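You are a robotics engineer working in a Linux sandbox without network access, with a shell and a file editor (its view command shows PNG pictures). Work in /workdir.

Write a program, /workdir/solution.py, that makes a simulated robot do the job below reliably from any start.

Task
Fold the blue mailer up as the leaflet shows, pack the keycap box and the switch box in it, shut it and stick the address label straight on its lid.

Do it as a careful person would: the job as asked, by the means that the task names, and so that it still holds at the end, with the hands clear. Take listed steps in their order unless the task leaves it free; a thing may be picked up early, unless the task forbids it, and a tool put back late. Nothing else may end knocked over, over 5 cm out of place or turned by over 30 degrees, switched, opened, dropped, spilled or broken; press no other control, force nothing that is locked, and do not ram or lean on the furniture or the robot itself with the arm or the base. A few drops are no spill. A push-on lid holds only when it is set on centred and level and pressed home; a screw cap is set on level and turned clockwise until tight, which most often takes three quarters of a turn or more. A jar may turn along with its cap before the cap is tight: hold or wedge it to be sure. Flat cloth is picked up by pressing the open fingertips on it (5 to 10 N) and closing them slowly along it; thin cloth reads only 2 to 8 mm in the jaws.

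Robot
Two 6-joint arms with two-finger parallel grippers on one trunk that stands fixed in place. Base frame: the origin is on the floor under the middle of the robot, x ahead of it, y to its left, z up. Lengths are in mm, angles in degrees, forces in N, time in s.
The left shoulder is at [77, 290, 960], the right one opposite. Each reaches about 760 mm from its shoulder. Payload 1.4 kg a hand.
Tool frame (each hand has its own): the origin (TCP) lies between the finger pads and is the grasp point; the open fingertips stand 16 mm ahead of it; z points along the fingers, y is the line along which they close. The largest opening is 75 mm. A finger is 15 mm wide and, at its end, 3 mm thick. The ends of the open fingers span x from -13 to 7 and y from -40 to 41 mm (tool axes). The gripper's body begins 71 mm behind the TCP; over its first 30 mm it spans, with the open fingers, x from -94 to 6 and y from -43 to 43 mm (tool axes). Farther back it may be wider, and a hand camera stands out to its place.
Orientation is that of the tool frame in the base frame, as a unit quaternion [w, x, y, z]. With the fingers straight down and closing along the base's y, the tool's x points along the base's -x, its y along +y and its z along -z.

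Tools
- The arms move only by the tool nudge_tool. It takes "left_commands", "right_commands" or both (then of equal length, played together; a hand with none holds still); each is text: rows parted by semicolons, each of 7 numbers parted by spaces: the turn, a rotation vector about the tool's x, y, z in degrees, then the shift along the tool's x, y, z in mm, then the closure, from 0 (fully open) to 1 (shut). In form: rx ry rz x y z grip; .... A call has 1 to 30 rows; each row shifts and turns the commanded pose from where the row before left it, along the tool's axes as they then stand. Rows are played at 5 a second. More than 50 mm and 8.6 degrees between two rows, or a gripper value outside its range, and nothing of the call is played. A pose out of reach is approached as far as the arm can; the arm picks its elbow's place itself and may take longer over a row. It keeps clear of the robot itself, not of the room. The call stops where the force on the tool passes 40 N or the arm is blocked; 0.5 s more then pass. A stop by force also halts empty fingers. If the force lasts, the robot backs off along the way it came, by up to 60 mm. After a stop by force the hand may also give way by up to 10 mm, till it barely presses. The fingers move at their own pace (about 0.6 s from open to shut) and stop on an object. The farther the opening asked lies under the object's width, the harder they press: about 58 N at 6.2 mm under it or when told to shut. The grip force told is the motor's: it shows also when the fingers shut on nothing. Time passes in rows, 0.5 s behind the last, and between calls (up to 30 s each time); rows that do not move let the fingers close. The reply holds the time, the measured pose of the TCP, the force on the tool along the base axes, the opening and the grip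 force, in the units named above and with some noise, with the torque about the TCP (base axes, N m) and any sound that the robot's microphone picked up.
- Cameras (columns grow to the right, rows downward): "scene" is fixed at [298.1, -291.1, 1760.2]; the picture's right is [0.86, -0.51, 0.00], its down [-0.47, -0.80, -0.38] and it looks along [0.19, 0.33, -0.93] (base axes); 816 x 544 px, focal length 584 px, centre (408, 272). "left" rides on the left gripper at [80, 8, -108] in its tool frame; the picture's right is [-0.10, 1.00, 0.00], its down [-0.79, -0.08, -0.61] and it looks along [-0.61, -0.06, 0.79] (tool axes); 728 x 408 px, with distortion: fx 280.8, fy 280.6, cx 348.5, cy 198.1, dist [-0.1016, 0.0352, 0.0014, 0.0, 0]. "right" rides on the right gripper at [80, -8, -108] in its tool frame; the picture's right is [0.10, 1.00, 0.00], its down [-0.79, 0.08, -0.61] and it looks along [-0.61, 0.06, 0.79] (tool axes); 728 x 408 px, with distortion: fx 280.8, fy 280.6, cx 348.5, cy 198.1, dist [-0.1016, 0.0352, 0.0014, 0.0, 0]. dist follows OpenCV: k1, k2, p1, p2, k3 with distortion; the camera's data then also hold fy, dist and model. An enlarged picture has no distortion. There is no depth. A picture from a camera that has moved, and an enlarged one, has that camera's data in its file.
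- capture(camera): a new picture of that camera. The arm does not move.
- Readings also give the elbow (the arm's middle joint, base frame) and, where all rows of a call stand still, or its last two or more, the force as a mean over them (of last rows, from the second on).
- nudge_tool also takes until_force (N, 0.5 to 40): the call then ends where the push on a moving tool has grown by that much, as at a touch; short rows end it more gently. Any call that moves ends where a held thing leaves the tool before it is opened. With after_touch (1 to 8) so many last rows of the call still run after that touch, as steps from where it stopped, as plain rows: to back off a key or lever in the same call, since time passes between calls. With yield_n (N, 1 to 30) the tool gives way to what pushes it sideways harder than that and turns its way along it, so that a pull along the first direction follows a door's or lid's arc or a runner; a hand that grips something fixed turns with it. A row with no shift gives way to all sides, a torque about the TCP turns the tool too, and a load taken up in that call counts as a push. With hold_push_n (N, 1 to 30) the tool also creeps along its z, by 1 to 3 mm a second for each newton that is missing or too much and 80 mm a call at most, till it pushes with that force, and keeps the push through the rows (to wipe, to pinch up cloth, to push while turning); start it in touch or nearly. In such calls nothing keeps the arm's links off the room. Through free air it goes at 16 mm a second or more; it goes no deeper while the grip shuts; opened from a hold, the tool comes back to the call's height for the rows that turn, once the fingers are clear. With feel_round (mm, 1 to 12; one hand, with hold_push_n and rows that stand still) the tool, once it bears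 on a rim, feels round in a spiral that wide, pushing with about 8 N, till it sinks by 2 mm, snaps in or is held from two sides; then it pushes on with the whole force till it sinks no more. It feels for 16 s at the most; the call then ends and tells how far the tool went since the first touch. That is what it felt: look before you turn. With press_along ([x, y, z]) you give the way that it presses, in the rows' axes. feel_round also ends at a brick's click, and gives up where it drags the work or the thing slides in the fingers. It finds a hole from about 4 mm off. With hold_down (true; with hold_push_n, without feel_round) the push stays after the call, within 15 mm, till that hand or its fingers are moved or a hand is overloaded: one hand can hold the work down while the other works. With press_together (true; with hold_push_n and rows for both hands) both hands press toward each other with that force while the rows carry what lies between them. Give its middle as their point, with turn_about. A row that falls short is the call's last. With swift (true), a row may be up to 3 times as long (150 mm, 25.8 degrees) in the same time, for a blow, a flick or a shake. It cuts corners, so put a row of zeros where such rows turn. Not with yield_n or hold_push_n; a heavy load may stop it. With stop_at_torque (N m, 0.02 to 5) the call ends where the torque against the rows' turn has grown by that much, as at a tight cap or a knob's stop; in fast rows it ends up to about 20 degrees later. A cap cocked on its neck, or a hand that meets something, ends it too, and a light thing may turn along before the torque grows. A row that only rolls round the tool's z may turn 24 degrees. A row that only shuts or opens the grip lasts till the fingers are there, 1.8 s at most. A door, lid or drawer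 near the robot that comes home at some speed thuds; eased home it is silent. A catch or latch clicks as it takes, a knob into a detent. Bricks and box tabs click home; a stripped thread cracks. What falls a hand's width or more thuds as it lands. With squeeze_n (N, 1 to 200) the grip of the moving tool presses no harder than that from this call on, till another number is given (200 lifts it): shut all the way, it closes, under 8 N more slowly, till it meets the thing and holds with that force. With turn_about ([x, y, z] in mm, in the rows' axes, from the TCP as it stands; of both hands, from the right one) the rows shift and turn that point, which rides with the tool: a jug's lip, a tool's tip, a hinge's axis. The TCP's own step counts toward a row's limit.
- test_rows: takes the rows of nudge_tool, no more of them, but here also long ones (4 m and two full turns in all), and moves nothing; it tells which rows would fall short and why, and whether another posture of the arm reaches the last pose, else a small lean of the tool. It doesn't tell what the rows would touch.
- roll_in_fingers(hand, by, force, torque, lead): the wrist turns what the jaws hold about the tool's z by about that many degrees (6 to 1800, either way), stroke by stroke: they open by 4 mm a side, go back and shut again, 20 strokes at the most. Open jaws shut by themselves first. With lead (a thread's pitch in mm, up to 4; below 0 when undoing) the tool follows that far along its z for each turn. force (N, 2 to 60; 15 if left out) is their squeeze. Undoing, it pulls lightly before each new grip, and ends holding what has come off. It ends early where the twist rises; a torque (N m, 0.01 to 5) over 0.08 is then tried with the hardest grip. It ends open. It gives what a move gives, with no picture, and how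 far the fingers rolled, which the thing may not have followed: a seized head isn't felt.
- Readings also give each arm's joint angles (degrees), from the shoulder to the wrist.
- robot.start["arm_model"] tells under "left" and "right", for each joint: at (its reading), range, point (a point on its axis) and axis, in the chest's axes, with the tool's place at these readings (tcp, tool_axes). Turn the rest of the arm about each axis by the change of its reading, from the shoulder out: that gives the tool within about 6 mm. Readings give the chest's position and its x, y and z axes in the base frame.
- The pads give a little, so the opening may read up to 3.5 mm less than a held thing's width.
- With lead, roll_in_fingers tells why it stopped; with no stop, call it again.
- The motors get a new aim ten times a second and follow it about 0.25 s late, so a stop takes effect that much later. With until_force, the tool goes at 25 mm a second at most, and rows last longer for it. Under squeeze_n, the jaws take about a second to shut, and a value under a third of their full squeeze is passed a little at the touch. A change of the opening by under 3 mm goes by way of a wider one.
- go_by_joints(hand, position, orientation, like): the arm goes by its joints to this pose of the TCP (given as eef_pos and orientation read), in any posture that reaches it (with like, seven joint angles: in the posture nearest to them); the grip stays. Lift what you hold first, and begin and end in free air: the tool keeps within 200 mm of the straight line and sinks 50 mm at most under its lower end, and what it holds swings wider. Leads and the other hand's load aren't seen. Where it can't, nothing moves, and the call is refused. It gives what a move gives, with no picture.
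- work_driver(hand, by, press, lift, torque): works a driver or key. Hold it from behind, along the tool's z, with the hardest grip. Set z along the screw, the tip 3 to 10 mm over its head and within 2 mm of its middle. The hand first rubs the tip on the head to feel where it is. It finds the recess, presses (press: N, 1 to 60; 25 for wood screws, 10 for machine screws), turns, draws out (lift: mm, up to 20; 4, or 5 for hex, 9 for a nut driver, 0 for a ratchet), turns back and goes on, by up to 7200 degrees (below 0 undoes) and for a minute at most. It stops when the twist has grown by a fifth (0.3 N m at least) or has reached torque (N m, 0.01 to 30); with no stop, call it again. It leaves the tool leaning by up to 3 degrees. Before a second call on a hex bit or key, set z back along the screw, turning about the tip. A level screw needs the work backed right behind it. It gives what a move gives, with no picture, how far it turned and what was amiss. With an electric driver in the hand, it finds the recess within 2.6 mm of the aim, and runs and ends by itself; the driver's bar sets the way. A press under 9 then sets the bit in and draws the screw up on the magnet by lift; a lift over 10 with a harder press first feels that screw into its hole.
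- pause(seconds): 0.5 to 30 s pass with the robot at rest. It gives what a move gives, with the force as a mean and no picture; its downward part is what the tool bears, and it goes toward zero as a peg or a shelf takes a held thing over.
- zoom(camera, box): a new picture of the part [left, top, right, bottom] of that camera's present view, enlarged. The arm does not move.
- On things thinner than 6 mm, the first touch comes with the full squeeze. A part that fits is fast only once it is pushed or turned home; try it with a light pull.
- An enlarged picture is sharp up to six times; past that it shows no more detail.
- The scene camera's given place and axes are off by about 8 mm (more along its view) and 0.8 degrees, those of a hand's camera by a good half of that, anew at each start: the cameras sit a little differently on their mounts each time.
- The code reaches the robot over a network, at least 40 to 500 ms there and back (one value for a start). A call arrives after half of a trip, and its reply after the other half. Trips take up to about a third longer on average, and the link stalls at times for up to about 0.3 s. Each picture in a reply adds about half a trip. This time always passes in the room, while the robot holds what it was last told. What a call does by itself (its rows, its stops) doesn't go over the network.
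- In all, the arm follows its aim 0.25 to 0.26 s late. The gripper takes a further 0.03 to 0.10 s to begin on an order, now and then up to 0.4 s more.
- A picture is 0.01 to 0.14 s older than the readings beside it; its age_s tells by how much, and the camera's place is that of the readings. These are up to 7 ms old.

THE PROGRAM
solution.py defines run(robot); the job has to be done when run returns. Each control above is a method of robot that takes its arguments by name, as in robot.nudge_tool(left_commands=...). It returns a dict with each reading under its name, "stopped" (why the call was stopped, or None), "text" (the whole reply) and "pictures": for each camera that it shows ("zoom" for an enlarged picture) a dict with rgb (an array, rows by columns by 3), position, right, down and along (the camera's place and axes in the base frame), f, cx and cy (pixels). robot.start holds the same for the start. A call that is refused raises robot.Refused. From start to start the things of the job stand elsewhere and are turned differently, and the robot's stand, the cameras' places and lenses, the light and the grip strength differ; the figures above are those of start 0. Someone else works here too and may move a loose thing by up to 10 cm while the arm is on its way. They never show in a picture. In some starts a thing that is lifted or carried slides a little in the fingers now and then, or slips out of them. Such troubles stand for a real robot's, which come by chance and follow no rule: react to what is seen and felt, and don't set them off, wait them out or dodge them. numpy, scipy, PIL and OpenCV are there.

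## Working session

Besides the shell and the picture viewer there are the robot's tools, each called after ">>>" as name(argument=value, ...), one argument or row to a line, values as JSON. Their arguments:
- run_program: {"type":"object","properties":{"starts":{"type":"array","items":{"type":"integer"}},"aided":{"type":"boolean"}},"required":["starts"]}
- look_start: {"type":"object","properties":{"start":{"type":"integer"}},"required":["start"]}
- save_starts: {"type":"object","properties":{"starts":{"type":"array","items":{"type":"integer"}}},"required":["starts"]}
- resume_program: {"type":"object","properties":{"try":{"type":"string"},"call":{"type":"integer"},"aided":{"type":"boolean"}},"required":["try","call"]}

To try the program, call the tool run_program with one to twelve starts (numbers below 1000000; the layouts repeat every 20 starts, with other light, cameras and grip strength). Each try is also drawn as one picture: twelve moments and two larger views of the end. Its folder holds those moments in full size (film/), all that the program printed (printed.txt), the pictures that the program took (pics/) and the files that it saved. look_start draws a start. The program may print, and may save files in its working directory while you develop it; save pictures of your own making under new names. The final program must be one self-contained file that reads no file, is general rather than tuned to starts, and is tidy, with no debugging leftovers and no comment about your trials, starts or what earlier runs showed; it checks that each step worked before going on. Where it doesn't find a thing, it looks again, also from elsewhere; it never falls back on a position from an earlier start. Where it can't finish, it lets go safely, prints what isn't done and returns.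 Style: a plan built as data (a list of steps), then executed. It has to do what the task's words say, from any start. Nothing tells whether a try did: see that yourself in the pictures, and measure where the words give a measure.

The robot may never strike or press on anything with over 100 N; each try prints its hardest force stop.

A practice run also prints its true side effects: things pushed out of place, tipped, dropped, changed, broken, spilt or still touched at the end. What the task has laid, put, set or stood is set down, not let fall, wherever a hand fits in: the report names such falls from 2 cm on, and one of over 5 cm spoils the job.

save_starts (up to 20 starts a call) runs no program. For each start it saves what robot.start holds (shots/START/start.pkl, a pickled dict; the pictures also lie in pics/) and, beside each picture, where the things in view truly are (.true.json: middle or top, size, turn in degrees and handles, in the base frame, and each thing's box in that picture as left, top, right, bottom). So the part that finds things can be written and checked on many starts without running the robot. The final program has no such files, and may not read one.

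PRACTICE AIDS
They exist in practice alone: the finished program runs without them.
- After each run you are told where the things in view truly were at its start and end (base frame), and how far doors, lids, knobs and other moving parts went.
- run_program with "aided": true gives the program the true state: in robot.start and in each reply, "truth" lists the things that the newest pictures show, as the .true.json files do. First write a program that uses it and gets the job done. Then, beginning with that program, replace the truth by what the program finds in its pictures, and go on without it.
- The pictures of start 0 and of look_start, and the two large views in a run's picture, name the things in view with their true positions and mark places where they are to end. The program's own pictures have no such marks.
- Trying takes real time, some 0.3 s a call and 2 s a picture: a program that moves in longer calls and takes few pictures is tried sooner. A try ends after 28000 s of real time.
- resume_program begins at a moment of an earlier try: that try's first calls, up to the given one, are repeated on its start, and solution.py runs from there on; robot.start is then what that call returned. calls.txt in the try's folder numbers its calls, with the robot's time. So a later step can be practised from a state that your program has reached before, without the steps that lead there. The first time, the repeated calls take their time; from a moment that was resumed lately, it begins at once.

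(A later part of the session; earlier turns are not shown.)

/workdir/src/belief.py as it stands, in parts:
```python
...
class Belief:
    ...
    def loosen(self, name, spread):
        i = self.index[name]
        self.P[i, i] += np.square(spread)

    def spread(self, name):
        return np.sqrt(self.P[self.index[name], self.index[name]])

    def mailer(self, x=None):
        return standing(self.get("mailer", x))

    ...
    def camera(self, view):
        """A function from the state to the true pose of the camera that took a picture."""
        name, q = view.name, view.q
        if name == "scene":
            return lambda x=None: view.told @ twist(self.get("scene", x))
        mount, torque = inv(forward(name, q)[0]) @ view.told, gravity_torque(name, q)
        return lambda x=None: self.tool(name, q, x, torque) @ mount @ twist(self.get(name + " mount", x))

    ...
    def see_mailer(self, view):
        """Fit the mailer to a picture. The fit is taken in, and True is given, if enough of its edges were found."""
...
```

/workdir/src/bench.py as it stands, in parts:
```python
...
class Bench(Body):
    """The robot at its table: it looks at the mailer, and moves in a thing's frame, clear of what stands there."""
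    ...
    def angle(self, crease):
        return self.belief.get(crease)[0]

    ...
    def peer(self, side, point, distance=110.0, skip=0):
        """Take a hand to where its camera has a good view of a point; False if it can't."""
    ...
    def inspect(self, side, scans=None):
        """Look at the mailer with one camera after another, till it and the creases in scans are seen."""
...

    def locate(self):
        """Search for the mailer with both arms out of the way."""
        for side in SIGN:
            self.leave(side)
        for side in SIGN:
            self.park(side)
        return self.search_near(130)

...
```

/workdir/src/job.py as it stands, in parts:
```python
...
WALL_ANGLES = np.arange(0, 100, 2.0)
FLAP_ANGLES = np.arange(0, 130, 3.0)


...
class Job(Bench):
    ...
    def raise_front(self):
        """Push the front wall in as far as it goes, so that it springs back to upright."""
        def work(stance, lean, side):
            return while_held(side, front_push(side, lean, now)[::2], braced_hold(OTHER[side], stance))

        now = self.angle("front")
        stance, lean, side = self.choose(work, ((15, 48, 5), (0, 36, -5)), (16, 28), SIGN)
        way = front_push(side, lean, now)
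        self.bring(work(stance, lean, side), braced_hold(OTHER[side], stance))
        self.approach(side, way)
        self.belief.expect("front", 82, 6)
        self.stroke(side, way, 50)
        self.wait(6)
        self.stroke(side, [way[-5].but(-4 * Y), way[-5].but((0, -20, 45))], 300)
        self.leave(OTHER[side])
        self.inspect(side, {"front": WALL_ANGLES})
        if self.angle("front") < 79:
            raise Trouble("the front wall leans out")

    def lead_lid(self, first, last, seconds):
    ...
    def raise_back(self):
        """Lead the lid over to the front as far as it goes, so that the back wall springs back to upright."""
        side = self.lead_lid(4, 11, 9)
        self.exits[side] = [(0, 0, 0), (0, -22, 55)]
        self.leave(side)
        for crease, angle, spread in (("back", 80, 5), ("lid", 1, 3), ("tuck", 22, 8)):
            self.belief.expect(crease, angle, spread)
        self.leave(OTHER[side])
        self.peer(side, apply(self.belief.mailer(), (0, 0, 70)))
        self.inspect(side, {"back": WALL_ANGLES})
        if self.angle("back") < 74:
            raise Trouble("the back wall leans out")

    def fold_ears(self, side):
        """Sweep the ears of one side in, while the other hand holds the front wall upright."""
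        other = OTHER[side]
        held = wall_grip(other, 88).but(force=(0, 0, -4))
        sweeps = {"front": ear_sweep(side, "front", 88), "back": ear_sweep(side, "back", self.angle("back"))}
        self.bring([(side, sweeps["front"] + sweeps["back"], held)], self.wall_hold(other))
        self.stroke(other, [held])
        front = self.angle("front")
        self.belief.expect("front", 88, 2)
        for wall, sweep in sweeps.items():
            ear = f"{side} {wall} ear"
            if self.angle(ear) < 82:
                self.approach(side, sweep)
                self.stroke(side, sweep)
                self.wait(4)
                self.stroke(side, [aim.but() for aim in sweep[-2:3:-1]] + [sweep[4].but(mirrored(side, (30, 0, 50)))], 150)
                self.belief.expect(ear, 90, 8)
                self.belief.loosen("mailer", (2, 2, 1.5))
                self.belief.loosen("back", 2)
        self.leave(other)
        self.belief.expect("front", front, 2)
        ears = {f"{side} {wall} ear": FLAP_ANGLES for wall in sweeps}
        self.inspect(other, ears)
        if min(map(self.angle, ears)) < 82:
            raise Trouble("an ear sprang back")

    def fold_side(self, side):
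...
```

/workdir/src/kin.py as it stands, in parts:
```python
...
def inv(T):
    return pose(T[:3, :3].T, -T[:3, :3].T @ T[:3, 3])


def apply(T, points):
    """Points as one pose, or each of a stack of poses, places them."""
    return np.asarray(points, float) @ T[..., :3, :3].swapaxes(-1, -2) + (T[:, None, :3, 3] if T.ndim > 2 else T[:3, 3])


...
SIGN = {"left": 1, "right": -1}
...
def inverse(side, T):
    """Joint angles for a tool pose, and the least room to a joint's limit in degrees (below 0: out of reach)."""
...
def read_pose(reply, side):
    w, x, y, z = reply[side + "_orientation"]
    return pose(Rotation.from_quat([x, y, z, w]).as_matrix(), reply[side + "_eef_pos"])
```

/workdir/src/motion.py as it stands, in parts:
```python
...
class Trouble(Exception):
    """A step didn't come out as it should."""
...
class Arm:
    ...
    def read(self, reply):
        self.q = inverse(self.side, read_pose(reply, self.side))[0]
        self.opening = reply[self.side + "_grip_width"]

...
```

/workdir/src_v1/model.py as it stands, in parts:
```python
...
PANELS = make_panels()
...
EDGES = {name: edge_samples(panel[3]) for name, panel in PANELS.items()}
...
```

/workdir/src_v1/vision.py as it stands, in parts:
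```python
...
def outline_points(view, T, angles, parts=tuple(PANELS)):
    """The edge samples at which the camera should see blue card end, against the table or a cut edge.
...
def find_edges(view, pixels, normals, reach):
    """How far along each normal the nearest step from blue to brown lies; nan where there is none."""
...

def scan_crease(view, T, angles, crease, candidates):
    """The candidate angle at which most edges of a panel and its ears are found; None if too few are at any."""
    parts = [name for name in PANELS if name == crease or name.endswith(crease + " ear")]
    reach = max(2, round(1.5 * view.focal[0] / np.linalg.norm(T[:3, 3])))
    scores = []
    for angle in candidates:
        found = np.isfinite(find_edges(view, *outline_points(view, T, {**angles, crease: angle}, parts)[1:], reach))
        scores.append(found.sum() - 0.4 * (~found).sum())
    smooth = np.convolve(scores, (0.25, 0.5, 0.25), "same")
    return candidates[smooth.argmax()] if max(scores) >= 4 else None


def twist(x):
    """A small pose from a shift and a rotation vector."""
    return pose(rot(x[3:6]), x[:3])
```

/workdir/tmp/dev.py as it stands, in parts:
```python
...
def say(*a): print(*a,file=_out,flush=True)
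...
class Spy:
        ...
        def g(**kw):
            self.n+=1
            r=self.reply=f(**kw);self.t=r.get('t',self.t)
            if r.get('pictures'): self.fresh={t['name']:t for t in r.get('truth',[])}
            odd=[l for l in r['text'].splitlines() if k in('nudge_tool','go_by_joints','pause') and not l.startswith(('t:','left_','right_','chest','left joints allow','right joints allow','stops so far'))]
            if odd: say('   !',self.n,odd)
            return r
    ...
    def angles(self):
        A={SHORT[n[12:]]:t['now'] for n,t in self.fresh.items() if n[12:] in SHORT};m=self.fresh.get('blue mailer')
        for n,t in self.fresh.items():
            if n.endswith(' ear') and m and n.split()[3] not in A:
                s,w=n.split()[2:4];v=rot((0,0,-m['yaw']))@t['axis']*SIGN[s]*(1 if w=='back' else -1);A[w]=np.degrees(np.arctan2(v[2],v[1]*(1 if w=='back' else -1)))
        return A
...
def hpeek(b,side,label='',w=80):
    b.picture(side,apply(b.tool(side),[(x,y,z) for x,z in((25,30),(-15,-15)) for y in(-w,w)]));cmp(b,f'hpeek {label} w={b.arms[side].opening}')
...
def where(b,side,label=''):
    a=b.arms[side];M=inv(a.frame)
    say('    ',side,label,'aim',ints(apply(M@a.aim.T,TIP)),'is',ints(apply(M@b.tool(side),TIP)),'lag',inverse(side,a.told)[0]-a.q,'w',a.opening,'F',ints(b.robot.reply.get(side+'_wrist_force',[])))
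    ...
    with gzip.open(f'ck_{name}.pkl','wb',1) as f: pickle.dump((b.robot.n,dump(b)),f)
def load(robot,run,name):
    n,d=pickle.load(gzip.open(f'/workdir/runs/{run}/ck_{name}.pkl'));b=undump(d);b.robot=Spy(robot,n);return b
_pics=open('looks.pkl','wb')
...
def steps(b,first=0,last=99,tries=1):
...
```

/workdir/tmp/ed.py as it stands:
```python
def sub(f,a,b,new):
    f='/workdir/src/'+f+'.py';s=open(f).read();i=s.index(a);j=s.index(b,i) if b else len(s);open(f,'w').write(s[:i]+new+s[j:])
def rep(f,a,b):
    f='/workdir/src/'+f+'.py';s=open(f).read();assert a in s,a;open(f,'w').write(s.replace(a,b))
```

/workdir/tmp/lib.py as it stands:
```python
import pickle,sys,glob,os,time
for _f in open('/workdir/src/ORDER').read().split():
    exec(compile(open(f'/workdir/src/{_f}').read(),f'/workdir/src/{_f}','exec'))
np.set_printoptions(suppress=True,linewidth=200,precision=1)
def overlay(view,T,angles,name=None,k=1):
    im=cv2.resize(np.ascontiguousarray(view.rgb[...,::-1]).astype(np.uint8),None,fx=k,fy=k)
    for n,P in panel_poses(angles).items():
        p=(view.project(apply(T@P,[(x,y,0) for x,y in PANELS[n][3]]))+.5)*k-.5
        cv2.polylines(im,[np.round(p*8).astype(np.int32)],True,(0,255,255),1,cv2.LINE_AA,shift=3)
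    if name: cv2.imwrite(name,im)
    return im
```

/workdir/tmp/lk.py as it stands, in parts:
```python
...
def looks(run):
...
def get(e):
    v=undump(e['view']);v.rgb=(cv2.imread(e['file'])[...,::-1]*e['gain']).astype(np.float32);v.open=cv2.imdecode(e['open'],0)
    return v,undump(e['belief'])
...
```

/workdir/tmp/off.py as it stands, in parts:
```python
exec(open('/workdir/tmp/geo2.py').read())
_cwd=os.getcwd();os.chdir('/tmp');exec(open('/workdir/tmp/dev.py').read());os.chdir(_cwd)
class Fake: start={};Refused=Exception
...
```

View /workdir/tmp/a.png

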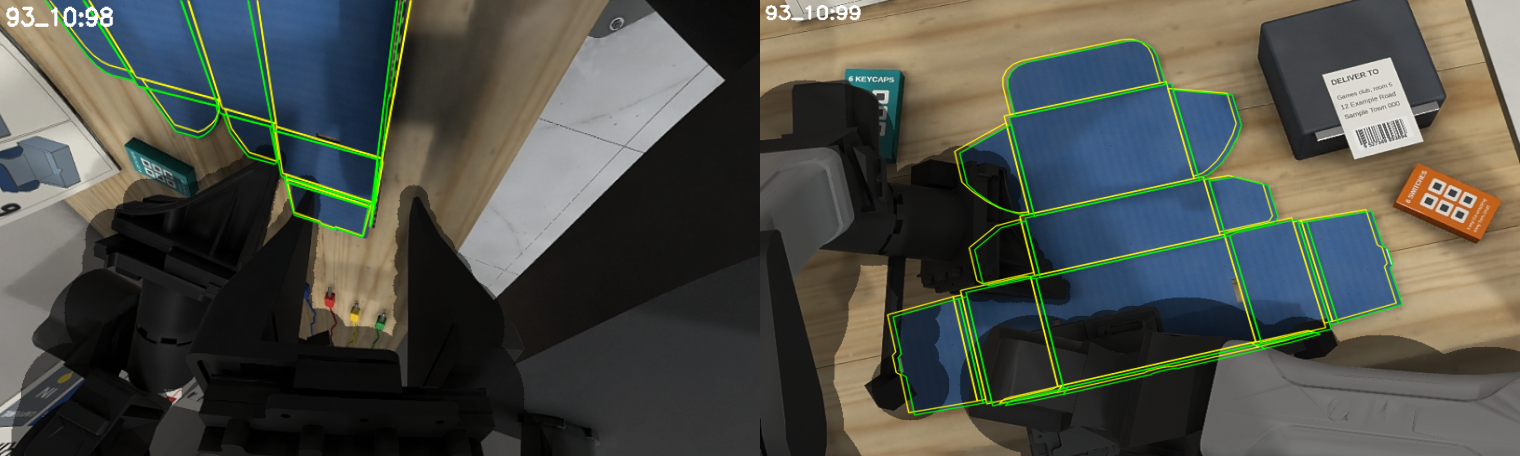

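```bash
cd /workdir && cat > tmp/e.py <<'E'
exec(open('/workdir/tmp/ed.py').read())
rep('bench','''    def locate(self):''','''    def confirm(self, side, creases, least, complaint):
        """See that creases are folded at least so far; if they don't seem to be, a second look from elsewhere decides."""
        scans = {crease: np.arange(0, least + 45, 2.0) for crease in creases}
        for again in (False, True):
            if again:
                self.peer(side, apply(self.belief.mailer(), (0, 0, 50)))
                for crease in creases:
                    self.belief.loosen(crease, 5)
            self.inspect(side, scans)
            if min(map(self.angle, creases)) >= least:
                return
        raise Trouble(complaint)

    def locate(self):''')
rep('job','''        self.inspect(side, {"front": WALL_ANGLES})
        if self.angle("front") < 79:
            raise Trouble("the front wall leans out")
''','''        self.confirm(side, ["front"], 78, "the front wall leans out")
''')
rep('job','''        self.inspect(side, {"back": WALL_ANGLES})
        if self.angle("back") < 74:
            raise Trouble("the back wall leans out")
''','''        self.confirm(side, ["back"], 74, "the back wall leans out")
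''')
rep('job','''        ears = {f"{side} {wall} ear": FLAP_ANGLES for wall in sweeps}
        self.inspect(other, ears)
        if min(map(self.angle, ears)) < 82:
            raise Trouble("an ear sprang back")
''','''        self.confirm(other, [f"{side} {wall} ear" for wall in sweeps], 80, "an ear sprang back")
''')
rep('job','''FLAP_ANGLES = np.arange(0, 130, 3.0)
''','')
s=open('/workdir/tmp/dev.py').read()
s=s.replace('''def load(robot,run,name):
''','''    r=b.robot.reply
    open(f'ck_{name}.key','w').write(repr([float(b.robot.t),*[float(v) for a in b.arms.values() for v in a.q]]))
def auto(robot):
    import glob
    r=robot.start
    if 'left_eef_pos' not in r: r=robot.pause(seconds=0.5);extra=1
    else: extra=0
    q=np.concatenate([inverse(s,read_pose(r,s))[0] for s in SIGN])
    d,k=min((round(np.abs(np.array(eval(open(k).read()))[1:]-q).max(),1),k) for k in glob.glob('/workdir/runs/*/ck_*.key') if not FROM or int(k.split('ck_')[1][:-4]) in FROM)
    run,name=k.split('/')[-2],int(k.split('ck_')[1][:-4]);b=load(robot,run,name);b.robot.n+=extra;b.robot.t=r['t']
    if d>0.3: say('BAD MATCH',d,k)
    return b,name
FROM=()
def load(robot,run,name):
''')
open('/workdir/tmp/dev.py','w').write(s)
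E
python3 tmp/e.py; cat > tmp/r.py <<'E'

def run(robot):
    b=load(robot,'091_start10',5)
    steps(b,5,10)
E
./mk tmp/r.py
```

```text
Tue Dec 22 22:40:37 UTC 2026
```

>>> resume_program(
  try="091_start10",
  call=63,
  aided=true,
)

```text
start 10: the program ran to its end; ended at 143 s after 13 calls; force stops 0; side effects: none; picture: runs/094_start10/film.png
truly, at the start (base frame, mm): blue mailer middle [302.0, 50.0, 741.0], turned -88.0 degrees; keycap box middle [575.0, 260.0, 748.0], turned -105.0 degrees; blue mailer inside top [306.0, 50.0, 743.0], turned -88.0 degrees; switch box middle [386.0, -183.0, 748.0], turned -41.0 degrees; address label middle [466.0, -133.0, 815.0], turned -86.0 degrees; blue mailer left back ear middle [377.0, 151.0, 741.0], turned to 0.0 degrees (shut 90.0, open 0.0); blue mailer left wall top middle [298.0, 191.0, 741.0], turned to -0.0 degrees (shut 90.0, open 0.0); blue mailer left outer wall middle [299.0, 159.0, 741.0], turned to -0.0 degrees (shut 90.0, open 0.0); blue mailer left inner wall middle [297.0, 222.0, 741.0], turned to -0.0 degrees (shut 90.0, open 0.0); blue mailer right inner wall middle [307.0, -121.0, 741.0], turned to -0.0 degrees (shut 90.0, open 0.0); blue mailer right wall top middle [306.0, -90.0, 741.0], turned to -0.0 degrees (shut 90.0, open 0.0); label feeder middle [509.0, -130.0, 777.0], turned -86.0 degrees; blue mailer left lid wing middle [456.0, 145.0, 741.0], turned to 0.0 degrees (shut 90.0, open 0.0); blue mailer right outer wall middle [305.0, -59.0, 741.0], turned to -0.0 degrees (shut 90.0, open 0.0); blue mailer right back ear middle [383.0, -46.0, 741.0], turned to 0.0 degrees (shut 90.0, open 0.0); blue mailer left front ear middle [222.0, 147.0, 741.0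], turned to -0.0 degrees (shut 90.0, open 0.0)
truly, at the end (base frame, mm): blue mailer middle [345.0, 75.0, 742.0], turned -89.0 degrees; keycap box middle [575.0, 260.0, 748.0], turned -105.0 degrees; blue mailer inside top [349.0, 75.0, 743.0], turned -89.0 degrees; switch box middle [386.0, -183.0, 748.0], turned -41.0 degrees; address label middle [466.0, -133.0, 815.0], turned -86.0 degrees; blue mailer left outer wall middle [344.0, 184.0, 742.0], turned to 0.1 degrees (shut 90.0, open 0.0); blue mailer left back ear middle [421.0, 175.0, 742.0], turned to 0.2 degrees (shut 90.0, open 0.0); blue mailer left front ear middle [290.0, 174.0, 768.0], turned to 0.1 degrees (shut 90.0, open 0.0); blue mailer left wall top middle [344.0, 216.0, 742.0], turned to 0.0 degrees (shut 90.0, open 0.0); blue mailer back wall middle [424.0, 76.0, 742.0], turned to 0.0 degrees (shut 90.0, open 0.0); blue mailer front wall middle [291.0, 75.0, 769.0], turned to 82.3 degrees (shut 90.0, open 0.0); blue mailer left inner wall middle [343.0, 247.0, 742.0], turned to -0.0 degrees (shut 90.0, open 0.0); blue mailer left lid wing middle [501.0, 166.0, 742.0], turned to 0.1 degrees (shut 90.0, open 0.0); blue mailer lid middle [501.0, 77.0, 742.0], turned to -0.0 degrees (shut 90.0, open 0.0); blue mailer right front ear middle [292.0, -24.0, 768.0], turned to 0.1 degrees (shut 90.0, open 0.0); blue mailer right back ear middle [423.0, -23.0, 742.0], turned to 0.2 degrees (shut 90.0, open 0.0)
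truly, parts that move: blue mailer left back ear turns from 90 (shut) to 0 (open) degrees: 0 at the start, 0 to 0.2 on the way, 0.2 at the end; blue mailer left wall top turns from 90 (shut) to 0 (open) degrees: -0 at the start, -0 to -0 on the way, 0 at the end; blue mailer left outer wall turns from 90 (shut) to 0 (open) degrees: -0 at the start, -0 to 0.2 on the way, 0.1 at the end; blue mailer left inner wall turns from 90 (shut) to 0 (open) degrees: -0 at the start, -0 to -0 on the way, -0 at the end; blue mailer right inner wall turns from 90 (shut) to 0 (open) degrees: -0 at the start, -0 to -0 on the way, -0 at the end; blue mailer right wall top turns from 90 (shut) to 0 (open) degrees: -0 at the start, -0.1 to -0 on the way, -0.1 at the end; blue mailer left lid wing turns from 90 (shut) to 0 (open) degrees: 0 at the start, 0 to 0.1 on the way, 0.1 at the end; blue mailer right outer wall turns from 90 (shut) to 0 (open) degrees: -0 at the start, -0 to 0.1 on the way, 0 at the end
```

```bash
cd /workdir && ./show 5
```

```text
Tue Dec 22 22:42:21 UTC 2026
=== runs/094_start10
## 5 raise the front wall call 63 t 0 cpu 1
   chose ((15,48,5),16,'right')
  65 l 118/127 346,80,-91 err 3,4,0 
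  68 r 86/103 346,80,-91 err 3,4,0 
  73 r 144/169 351,83,-89 err 6,8,-0 front=78/82
  75 r 289/319 349,78,-90 err 4,3,-1 front=60/82
TROUBLE 5 Trouble('the front wall leans out') ['raise_front:self.confirm(side, ["front"], 78, "the f', 'confirm:raise Trouble(complaint)']
  76 peek failed 349,78,-90 err 4,3,-1 front=60/82
```

```bash
cd /workdir && FIT=1 W=760 C=2 python3 tmp/lk.py 94_10:73,75
```

```text
(no output)
```

View /workdir/tmp/a.png

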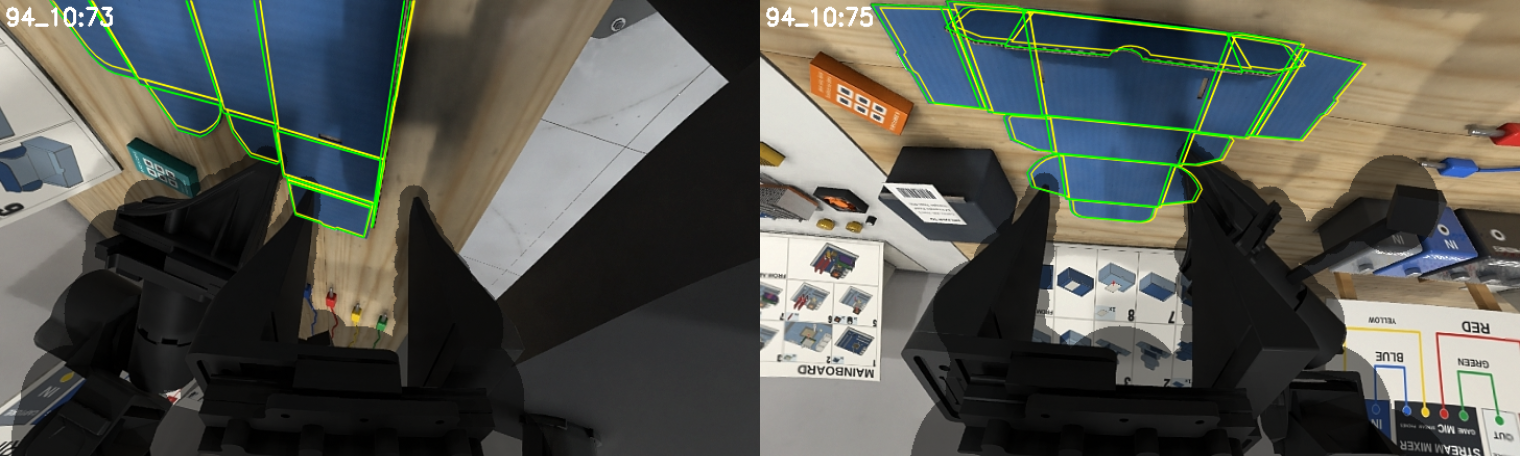

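```bash
cd /workdir && cat > tmp/s1.py <<'E'
import sys;sys.argv=['x']
exec(open('/workdir/tmp/lk.py').read())
E=looks('94_10')
for k in (73,75):
    v,B=get(E[k]);B.see_mailer(v);print(k,B.get('front'),B.spread('front'))
    T=inv(B.camera(v)())@B.mailer();parts=['front','left front ear','right front ear'];reach=max(2,round(1.5*v.focal[0]/np.linalg.norm(T[:3,3])))
    o=[]
    for a in range(50,100,2):
        f=np.isfinite(find_edges(v,*outline_points(v,T,{**B.angles(),'front':a},parts)[1:],reach));g=np.isfinite(find_edges(v,*outline_points(v,T,{**B.angles(),'front':a})[1:],reach));o.append(f'{a}:{f.sum()}/{len(f)},{g.sum()}/{len(g)}')
    print(reach,*o)
im=cv2.imread(E[75]['file']);a=cv2.resize(im[0:110,150:560],None,fx=3,fy=3,interpolation=cv2.INTER_CUBIC)
im=cv2.imread(E[73]['file']);b=cv2.resize(im[0:246,310:420].transpose(1,0,2),None,fx=5,fy=3,interpolation=cv2.INTER_CUBIC)
cv2.imwrite('tmp/a.png',np.vstack([a,b]))
E
python3 tmp/s1.py
```

```text
73 [78.] [0.3]
2 50:0/33,65/118 52:0/34,65/119 54:0/36,65/121 56:0/36,65/121 58:0/33,65/118 60:0/36,65/121 62:0/39,65/124 64:0/39,65/124 66:0/39,65/124 68:0/38,65/122 70:0/37,65/121 72:0/36,65/119 74:0/35,65/115 76:9/41,74/119 78:64/73,142/170 80:62/86,158/203 82:60/90,158/209 84:38/76,103/154 86:31/87,96/166 88:32/92,97/170 90:31/95,96/172 92:32/95,97/173 94:32/94,97/171 96:31/93,96/170 98:30/90,95/170
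75 [82.1] [0.3]
2 50:0/32,173/222 52:0/33,173/223 54:0/43,173/233 56:6/56,178/245 58:82/120,269/324 60:124/128,320/340 62:92/145,318/389 64:72/130,271/345 66:55/138,228/326 68:55/159,228/350 70:53/163,225/352 72:51/157,223/346 74:52/151,223/339 76:51/141,223/331 78:49/130,223/322 80:52/127,226/319 82:121/127,295/319 84:95/126,271/320 86:47/122,223/316 88:47/111,223/305 90:46/97,222/291 92:46/66,222/260 94:46/49,222/243 96:45/49,221/243 98:43/49,219/243
```

View /workdir/tmp/a.png

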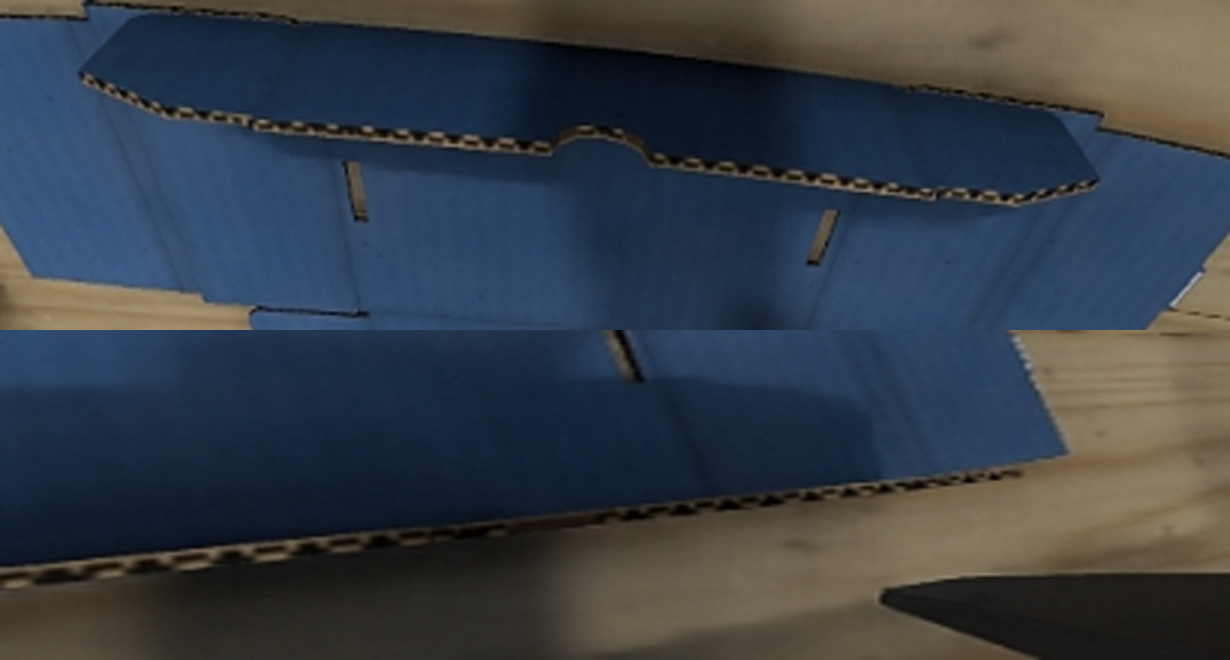

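```bash
cd /workdir && cat > tmp/e.py <<'E'
exec(open('/workdir/tmp/ed.py').read())
sub('vision','def scan_crease','def twist','''def scan_crease(view, T, angles, crease, candidates):
    """The candidate angle of a crease that explains most of the picture's edges; None if its panel shows at none."""
    scale = view.focal[0] / np.linalg.norm(T[:3, 3])
    own = np.concatenate([[name == crease or name.endswith(crease + " ear")] * len(EDGES[name][0]) for name in PANELS])
    scores, counts = [], []
    for angle in candidates:
        chosen, pixels, normals = outline_points(view, T, {**angles, crease: angle})
        found = np.isfinite(find_edges(view, pixels, normals, max(2, round(1.5 * scale))))
        crowding = np.maximum(1 - cdist(pixels[found], pixels[found]) / (6 * scale), 0).sum(1)
        scores.append((1 / crowding).sum() - 0.4 * (~found).sum())
        counts.append((found & own[chosen]).sum())
    best = ndimage.convolve1d(scores, (0.2, 0.6, 0.2)).argmax()
    return candidates[best] if counts[best] >= 4 else None


''')
rep('job','78, "the front','75, "the front')
E
python3 tmp/e.py; cat > tmp/s2.py <<'E'
import sys;args=sys.argv[1:];sys.argv=['x']
exec(open('/workdir/tmp/lk.py').read())
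for a in args:
  run,cr,*ks=a.split(':');E=looks(run)
  for k in map(int,ks) if ks else E:
    v,B=get(E[k])
    if not B.see_mailer(v): continue
    t=time.time();r=scan_crease(v,inv(B.camera(v)())@B.mailer(),B.angles(),cr,np.arange(0,120,2.));tr=[x['now'] for n,x in E[k]['truth'].items() if n in(f'blue mailer {cr} wall',f'blue mailer {cr}',f'blue mailer {cr} flap')]
    print(run,k,v.name,B.get(cr),r,tr,round(time.time()-t,1))
E
python3 tmp/s2.py 94_10:front 91_10:front 2>&1 | tail -30; cat > tmp/r.py <<'E'

def run(robot):
    b=load(robot,'091_start10',5)
    steps(b,5,10)
E
./mk tmp/r.py
```

```text
94_10 65 left [14.5] 14.0 [14.7] 0.7
94_10 68 right [14.5] 14.0 [14.7] 0.6
94_10 73 right [78.] 80.0 [82.3] 0.6
94_10 75 right [82.1] 82.0 [82.3] 0.7
94_10 76 scene [60.] None [82.3] 0.6
91_10 35 left [0.] None [0.2] 0.4
91_10 38 scene [0.] 4.0 [0.2] 0.4
91_10 40 scene [0.] 2.0 [0.2] 0.4
91_10 43 left [0.] 0.0 [0.2] 0.4
91_10 48 left [3.] 4.0 [4.2] 0.4
91_10 53 left [4.6] 6.0 [5.2] 0.5
91_10 58 left [10.] 10.0 [10.6] 0.4
91_10 63 left [13.7] 12.0 [14.7] 0.5
91_10 65 left [14.] 12.0 [14.7] 0.5
91_10 68 right [14.3] 14.0 [14.7] 0.5
91_10 78 scene [76.5] 16.0 [] 0.6
91_10 80 right [76.5] 20.0 [18.4] 0.6
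91_10 81 scene [20.1] 14.0 [18.4] 0.6
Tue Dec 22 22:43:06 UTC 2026
```

>>> resume_program(
  try="091_start10",
  call=63,
  aided=true,
)

```text
start 10: the program ran to its end; ended at 287 s after 73 calls; force stops 0; side effects: none; picture: runs/095_start10/film.png
truly, at the start (base frame, mm): blue mailer middle [302.0, 50.0, 741.0], turned -88.0 degrees; keycap box middle [575.0, 260.0, 748.0], turned -105.0 degrees; blue mailer inside top [306.0, 50.0, 743.0], turned -88.0 degrees; switch box middle [386.0, -183.0, 748.0], turned -41.0 degrees; address label middle [466.0, -133.0, 815.0], turned -86.0 degrees; blue mailer left back ear middle [377.0, 151.0, 741.0], turned to 0.0 degrees (shut 90.0, open 0.0); blue mailer left wall top middle [298.0, 191.0, 741.0], turned to -0.0 degrees (shut 90.0, open 0.0); blue mailer left outer wall middle [299.0, 159.0, 741.0], turned to -0.0 degrees (shut 90.0, open 0.0); blue mailer left inner wall middle [297.0, 222.0, 741.0], turned to -0.0 degrees (shut 90.0, open 0.0); blue mailer right inner wall middle [307.0, -121.0, 741.0], turned to -0.0 degrees (shut 90.0, open 0.0); blue mailer right wall top middle [306.0, -90.0, 741.0], turned to -0.0 degrees (shut 90.0, open 0.0); label feeder middle [509.0, -130.0, 777.0], turned -86.0 degrees; blue mailer left lid wing middle [456.0, 145.0, 741.0], turned to 0.0 degrees (shut 90.0, open 0.0); blue mailer right outer wall middle [305.0, -59.0, 741.0], turned to -0.0 degrees (shut 90.0, open 0.0); blue mailer right back ear middle [383.0, -46.0, 741.0], turned to 0.0 degrees (shut 90.0, open 0.0); blue mailer left front ear middle [222.0, 147.0, 741.0], turned to -0.0 degrees (shut 90.0, open 0.0)
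truly, at the end (base frame, mm): blue mailer middle [276.0, 72.0, 742.0], turned -53.0 degrees; keycap box middle [575.0, 260.0, 748.0], turned -105.0 degrees; blue mailer inside top [279.0, 75.0, 743.0], turned -53.0 degrees; switch box middle [386.0, -183.0, 748.0], turned -41.0 degrees; address label middle [466.0, -133.0, 815.0], turned -86.0 degrees; blue mailer tuck flap middle [458.0, 212.0, 744.0], turned to 5.8 degrees (shut 90.0, open 0.0); blue mailer right front ear middle [291.0, -40.0, 768.0], turned to -0.1 degrees (shut 90.0, open 0.0); blue mailer front wall middle [231.0, 38.0, 769.0], turned to 77.2 degrees (shut 90.0, open 0.0); blue mailer lid middle [400.0, 168.0, 742.0], turned to 0.0 degrees (shut 90.0, open 0.0); blue mailer right outer wall middle [342.0, -14.0, 742.0], turned to 0.1 degrees (shut 90.0, open 0.0); blue mailer left lid wing middle [346.0, 239.0, 742.0], turned to 1.0 degrees (shut 90.0, open 0.0); blue mailer right wall top middle [362.0, -39.0, 742.0], turned to -0.1 degrees (shut 90.0, open 0.0); blue mailer right inner wall middle [381.0, -64.0, 742.0], turned to -0.0 degrees (shut 90.0, open 0.0); blue mailer right lid wing middle [455.0, 97.0, 742.0], turned to 0.6 degrees (shut 90.0, open 0.0); blue mailer right back ear middle [398.0, 41.0, 742.0], turned to 0.5 degrees (shut 90.0, open 0.0); blue mailer back wall middle [339.0, 121.0, 742.0], turned to -0.0 degrees (shut 90.0, open 0.0)
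truly, parts that move: blue mailer left back ear turns from 90 (shut) to 0 (open) degrees: 0 at the start, 0 to 0.4 on the way, 0.4 at the end; blue mailer left wall top turns from 90 (shut) to 0 (open) degrees: -0 at the start, -0 to -0 on the way, 0 at the end; blue mailer left outer wall turns from 90 (shut) to 0 (open) degrees: -0 at the start, -0 to 0.1 on the way, 0 at the end; blue mailer left inner wall turns from 90 (shut) to 0 (open) degrees: -0 at the start, -0 to -0 on the way, -0 at the end; blue mailer right inner wall turns from 90 (shut) to 0 (open) degrees: -0 at the start, -0 to -0 on the way, -0 at the end; blue mailer right wall top turns from 90 (shut) to 0 (open) degrees: -0 at the start, -0.1 to -0 on the way, -0.1 at the end; blue mailer left lid wing turns from 90 (shut) to 0 (open) degrees: 0 at the start, 0 to 1 on the way, 1 at the end; blue mailer right outer wall turns from 90 (shut) to 0 (open) degrees: -0 at the start, -0 to 0.4 on the way, 0.1 at the end
```

```bash
cd /workdir && ./show 5
```

```text
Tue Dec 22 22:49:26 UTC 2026
=== runs/095_start10
## 5 raise the front wall call 63 t 0 cpu 1
   chose ((15,48,5),16,'right')
  65 l 105/115 346,80,-91 err 3,4,0 
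  68 r 85/103 346,79,-91 err 3,3,0 
  73 r 138/168 353,83,-89 err 7,8,0 front=77/82
## 6 stand the tuck flap up call 73 t 139.0 cpu 2
   chose (40,25,'left')
  75 r 115/167 353,83,-89 err 7,8,0 front=77/82
     right pinch 78 aim 42,-57,29 is 42,-57,29 lag [ 0.2  0.6 -0.5 -0.1  0.2 -0.1] w 2.5 F -1,-2,1
   site 290,85,-51 14
  80 s 138/186 290,81,-51 err 5,4,-0 
  83 l 116/139 290,81,-51 err 5,4,-0 
     left pinch 86 aim -25,221,13 is -25,209,2 lag [ 0.1  2.   1.2  0.7 -1.8  0.8] w 0.0 F 0,2,6
  88 l 122/140 291,84,-51 err 4,6,1 
     left pinch 91 aim -25,220,14 is -24,209,2 lag [ 0.2  1.8  1.5  1.  -1.8  0.9] w 0.3 F 5,-1,4
  93 l 124/144 291,85,-52 err 4,6,0 
     left pinch 96 aim -25,220,14 is -24,209,2 lag [ 0.1  2.   1.2  1.4 -1.9  1. ] w 0.1 F 2,-0,4
  98 l 126/148 290,82,-52 err 5,5,0 
     left pinch 101 aim -25,220,15 is -25,206,2 lag [ 0.2  2.1  1.   1.4 -1.7  0.8] w 0.0 F 4,-0,6
  103 l 131/150 288,80,-52 err 6,6,0 tuck=3/3
     left pinch 106 aim -25,218,18 is -25,205,2 lag [ 0.3  1.7  1.2  1.9 -2.3  1. ] w 0.0 F 1,0,4
  108 l 125/147 282,76,-52 err 5,6,1 tuck=0/4
     left pinch 111 aim -25,221,13 is -24,210,1 lag [ 0.1  1.8  1.4  1.  -2.1  0.6] w 0.0 F 1,1,6
  113 l 127/149 277,70,-52 err 6,6,1 tuck=4/4
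     left pinch 116 aim -25,217,19 is -25,202,2 lag [ 0.   1.4  1.2  1.5 -2.8  1. ] w 0.0 F 1,2,4
  118 l 120/144 272,66,-52 err 5,6,1 
   chose (40,25,'left')
  120 r 127/156 271,66,-52 err 4,6,1 
     right pinch 125 aim 42,-57,29 is 42,-56,31 lag [-0.1 -0.4 -0.1 -0.1 -0.3 -0.2] w 2.6 F -1,-0,0
   site 290,85,-52 15
  127 s 146/192 289,83,-53 err 5,4,0 
  130 l 113/138 288,84,-52 err 4,5,1 
     left pinch 133 aim -25,217,20 is -24,202,2 lag [ 0.1  1.6  1.4  1.8 -2.4  0.8] w 0.0 F 1,2,4
  135 l 120/138 281,79,-52 err 5,7,1 
TROUBLE 6 Trouble("the flap doesn't stay up") ['bend_flap:raise Trouble("the flap doesn\'t stay up"']
  136 peek failed 281,79,-52 err 5,7,1 
```

```bash
cd /workdir && B=091 TO=5 ./show 4; cat > tmp/r.py <<'E'

def run(robot):
    b=load(robot,'095_start10',6)
    p=Bench.pinch
    def p2(b,side,aims,f):
        if f!=12: return p(b,side,aims,f)
        hpeek(b,side,'landed',60);where(b,side)
        for i in range(0,18,3):
            p(b,side,aims[i:i+3],f);hpeek(b,side,i,60);say(b.robot.angles().get('tuck'),b.robot.fresh.get('blue mailer',{}).get('centre'))
        raise Trouble('stop')
    Bench.pinch=p2
    steps(b,6,6)
E
./mk tmp/r.py
```

```text
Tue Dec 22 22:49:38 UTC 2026
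=== runs/091_start10
## 4 bend the front wall's edge up call 33 t 0 cpu 1
   chose (22,25,'left')
  35 l 80/123 307,54,-88 err 4,-0,-0 
   site 350,85,-88 16
  38 s 202/226 334,76,-90 err 5,4,0 
   site 350,85,-90 16
  40 s 197/219 342,81,-90 err 5,3,-0 
  43 l 113/121 341,81,-90 err 4,3,-0 
     left pinch 46 aim -25,-68,13 is -22,-61,3 lag [-0.3  2.1  0.3 -4.6 -0.2 -1.1] w 16.6 F -5,2,10
  48 l 112/123 338,80,-90 err 3,2,-0 front=3/4
     left pinch 51 aim -25,-68,13 is -21,-59,2 lag [-0.2  1.9  0.4 -4.3  0.1 -1. ] w 6.8 F -2,1,8
  53 l 110/121 339,79,-90 err 3,3,-0 
     left pinch 56 aim -25,-68,13 is -27,-73,11 lag [-0.8  2.5  0.1 -7.7  0.4 -1.9] w 53.5 F -6,2,12
  58 l 108/119 342,78,-91 err 3,2,-1 front=10/11
     left pinch 61 aim -25,-68,13 is -24,-71,10 lag [-0.7  2.6  0.3 -7.4  0.7 -1.8] w 52.9 F -5,1,11
  63 l 107/119 346,78,-91 err 3,2,0 front=14/15
## 5 raise the front wall call 63 t 113.1 cpu 3
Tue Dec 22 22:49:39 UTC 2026
```

>>> resume_program(
  try="095_start10",
  call=73,
  aided=true,
)

```text
start 10: the program ran to its end; ended at 176 s after 28 calls; force stops 0; side effects: post box flap is still touched; picture: runs/096_start10/film.png
truly, at the start (base frame, mm): blue mailer middle [302.0, 50.0, 741.0], turned -88.0 degrees; keycap box middle [575.0, 260.0, 748.0], turned -105.0 degrees; blue mailer inside top [306.0, 50.0, 743.0], turned -88.0 degrees; switch box middle [386.0, -183.0, 748.0], turned -41.0 degrees; address label middle [466.0, -133.0, 815.0], turned -86.0 degrees; blue mailer left back ear middle [377.0, 151.0, 741.0], turned to 0.0 degrees (shut 90.0, open 0.0); blue mailer left wall top middle [298.0, 191.0, 741.0], turned to -0.0 degrees (shut 90.0, open 0.0); blue mailer left outer wall middle [299.0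, 159.0, 741.0], turned to -0.0 degrees (shut 90.0, open 0.0); blue mailer left inner wall middle [297.0, 222.0, 741.0], turned to -0.0 degrees (shut 90.0, open 0.0); blue mailer right inner wall middle [307.0, -121.0, 741.0], turned to -0.0 degrees (shut 90.0, open 0.0); blue mailer right wall top middle [306.0, -90.0, 741.0], turned to -0.0 degrees (shut 90.0, open 0.0); label feeder middle [509.0, -130.0, 777.0], turned -86.0 degrees; blue mailer left lid wing middle [456.0, 145.0, 741.0], turned to 0.0 degrees (shut 90.0, open 0.0); blue mailer right outer wall middle [305.0, -59.0, 741.0], turned to -0.0 degrees (shut 90.0, open 0.0); blue mailer right back ear middle [383.0, -46.0, 741.0], turned to 0.0 degrees (shut 90.0, open 0.0); blue mailer left front ear middle [222.0, 147.0, 741.0], turned to -0.0 degrees (shut 90.0, open 0.0)
truly, at the end (base frame, mm): blue mailer middle [284.0, 77.0, 742.0], turned -52.0 degrees; keycap box middle [575.0, 260.0, 748.0], turned -105.0 degrees; blue mailer inside top [287.0, 79.0, 743.0], turned -52.0 degrees; switch box middle [386.0, -183.0, 748.0], turned -41.0 degrees; address label middle [466.0, -133.0, 815.0], turned -86.0 degrees; blue mailer tuck flap middle [463.0, 218.0, 751.0], turned to 23.8 degrees (shut 90.0, open 0.0); blue mailer right front ear middle [301.0, -36.0, 768.0], turned to -0.1 degrees (shut 90.0, open 0.0); blue mailer lid middle [407.0, 174.0, 741.0], turned to -0.0 degrees (shut 90.0, open 0.0); blue mailer left lid wing middle [352.0, 244.0, 742.0], turned to 0.5 degrees (shut 90.0, open 0.0); blue mailer front wall middle [240.0, 42.0, 769.0], turned to 77.0 degrees (shut 90.0, open 0.0); blue mailer right outer wall middle [352.0, -9.0, 742.0], turned to 0.1 degrees (shut 90.0, open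 0.0); blue mailer right wall top middle [371.0, -34.0, 742.0], turned to -0.0 degrees (shut 90.0, open 0.0); blue mailer right lid wing middle [463.0, 103.0, 742.0], turned to 0.4 degrees (shut 90.0, open 0.0); blue mailer back wall middle [346.0, 126.0, 742.0], turned to -0.0 degrees (shut 90.0, open 0.0); blue mailer right inner wall middle [391.0, -58.0, 742.0], turned to -0.0 degrees (shut 90.0, open 0.0); blue mailer left back ear middle [284.0, 203.0, 742.0], turned to 0.2 degrees (shut 90.0, open 0.0)
truly, parts that move: blue mailer left back ear turns from 90 (shut) to 0 (open) degrees: 0 at the start, 0 to 0.2 on the way, 0.2 at the end; blue mailer left wall top turns from 90 (shut) to 0 (open) degrees: -0 at the start, -0 to -0 on the way, 0 at the end; blue mailer left outer wall turns from 90 (shut) to 0 (open) degrees: -0 at the start, -0 to 0.1 on the way, 0.1 at the end; blue mailer left inner wall turns from 90 (shut) to 0 (open) degrees: -0 at the start, -0 to -0 on the way, -0 at the end; blue mailer right inner wall turns from 90 (shut) to 0 (open) degrees: -0 at the start, -0 to -0 on the way, -0 at the end; blue mailer right wall top turns from 90 (shut) to 0 (open) degrees: -0 at the start, -0.1 to -0 on the way, -0 at the end; blue mailer left lid wing turns from 90 (shut) to 0 (open) degrees: 0 at the start, 0 to 0.5 on the way, 0.5 at the end; blue mailer right outer wall turns from 90 (shut) to 0 (open) degrees: -0 at the start, -0 to 0.3 on the way, 0.1 at the end
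```

```bash
cd /workdir && ./show 6; RAW=1 W=400 C=4 python3 tmp/lk.py 96_10:83-120
```

```text
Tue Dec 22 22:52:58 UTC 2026
=== runs/096_start10
## 6 stand the tuck flap up call 73 t 0 cpu 1
   chose (40,25,'left')
  75 r 121/174 353,83,-89 err 7,8,0 front=77/82
     right pinch 80 aim 42,-57,29 is 43,-59,28 lag [ 0.2 -0.4  0.2 -0.2 -0.  -0.4] w 2.5 F 2,3,-0
   site 290,85,-51 14
  82 s 135/185 290,81,-51 err 6,3,-0 
  85 l 117/139 289,82,-51 err 4,5,1 
  88 hpeek landed w=74.5 289,82,-51 err 4,5,1 
     left  aim -25,228,-0 is -25,227,-1 lag [-0.   4.3  1.8 -3.8 -1.  -0.5] w 74.5 F 
     left pinch 89 aim -25,223,-0 is -24,226,-1 lag [ 0.3  2.6  2.  -3.4 -1.1  0.5] w 60.3 F -1,2,11
  90 hpeek 0 w=60.3 289,82,-51 err 3,3,1 
0.4 [286.0, 79.0, 742.0]
     left pinch 91 aim -25,223,-0 is -24,226,-1 lag [ 0.3  2.7  1.9 -3.2 -1.2  0.4] w 60.0 F 0,2,11
  92 hpeek 3 w=60.0 289,82,-51 err 3,3,1 
0.3 [286.0, 79.0, 742.0]
     left pinch 93 aim -25,223,4 is -24,227,3 lag [ 0.6  2.7  1.9 -1.5 -1.8  1.2] w 53.9 F 5,0,10
  94 hpeek 6 w=53.9 289,82,-51 err 4,5,1 tuck=0/8
7.8 [285.0, 77.0, 742.0]
     left pinch 95 aim -25,222,7 is -24,229,6 lag [ 0.8  2.1  2.7 -0.7 -3.   1.6] w 47.2 F 6,2,10
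  96 hpeek 9 w=47.2 289,82,-51 err 5,5,1 tuck=0/13
13.3 [284.0, 77.0, 742.0]
     left pinch 97 aim -25,221,11 is -24,227,9 lag [ 0.8  2.2  2.5  0.5 -4.1  2. ] w 47.2 F 8,1,9
  98 hpeek 12 w=47.2 289,82,-51 err 5,5,1 tuck=0/20
19.7 [284.0, 77.0, 742.0]
     left pinch 99 aim -25,221,13 is -24,226,10 lag [ 0.9  2.1  2.4  1.2 -4.7  2.4] w 46.9 F 4,2,9
  100 hpeek 15 w=46.9 289,82,-51 err 5,5,1 tuck=0/24
23.8 [284.0, 77.0, 742.0]
TROUBLE 6 Trouble('stop') ['bend_flap:self.pinch(side, [nip(side, flap, x, t) ', "p2:raise Trouble('stop')"]
  101 peek failed 289,82,-51 err 5,5,1 tuck=0/24
```

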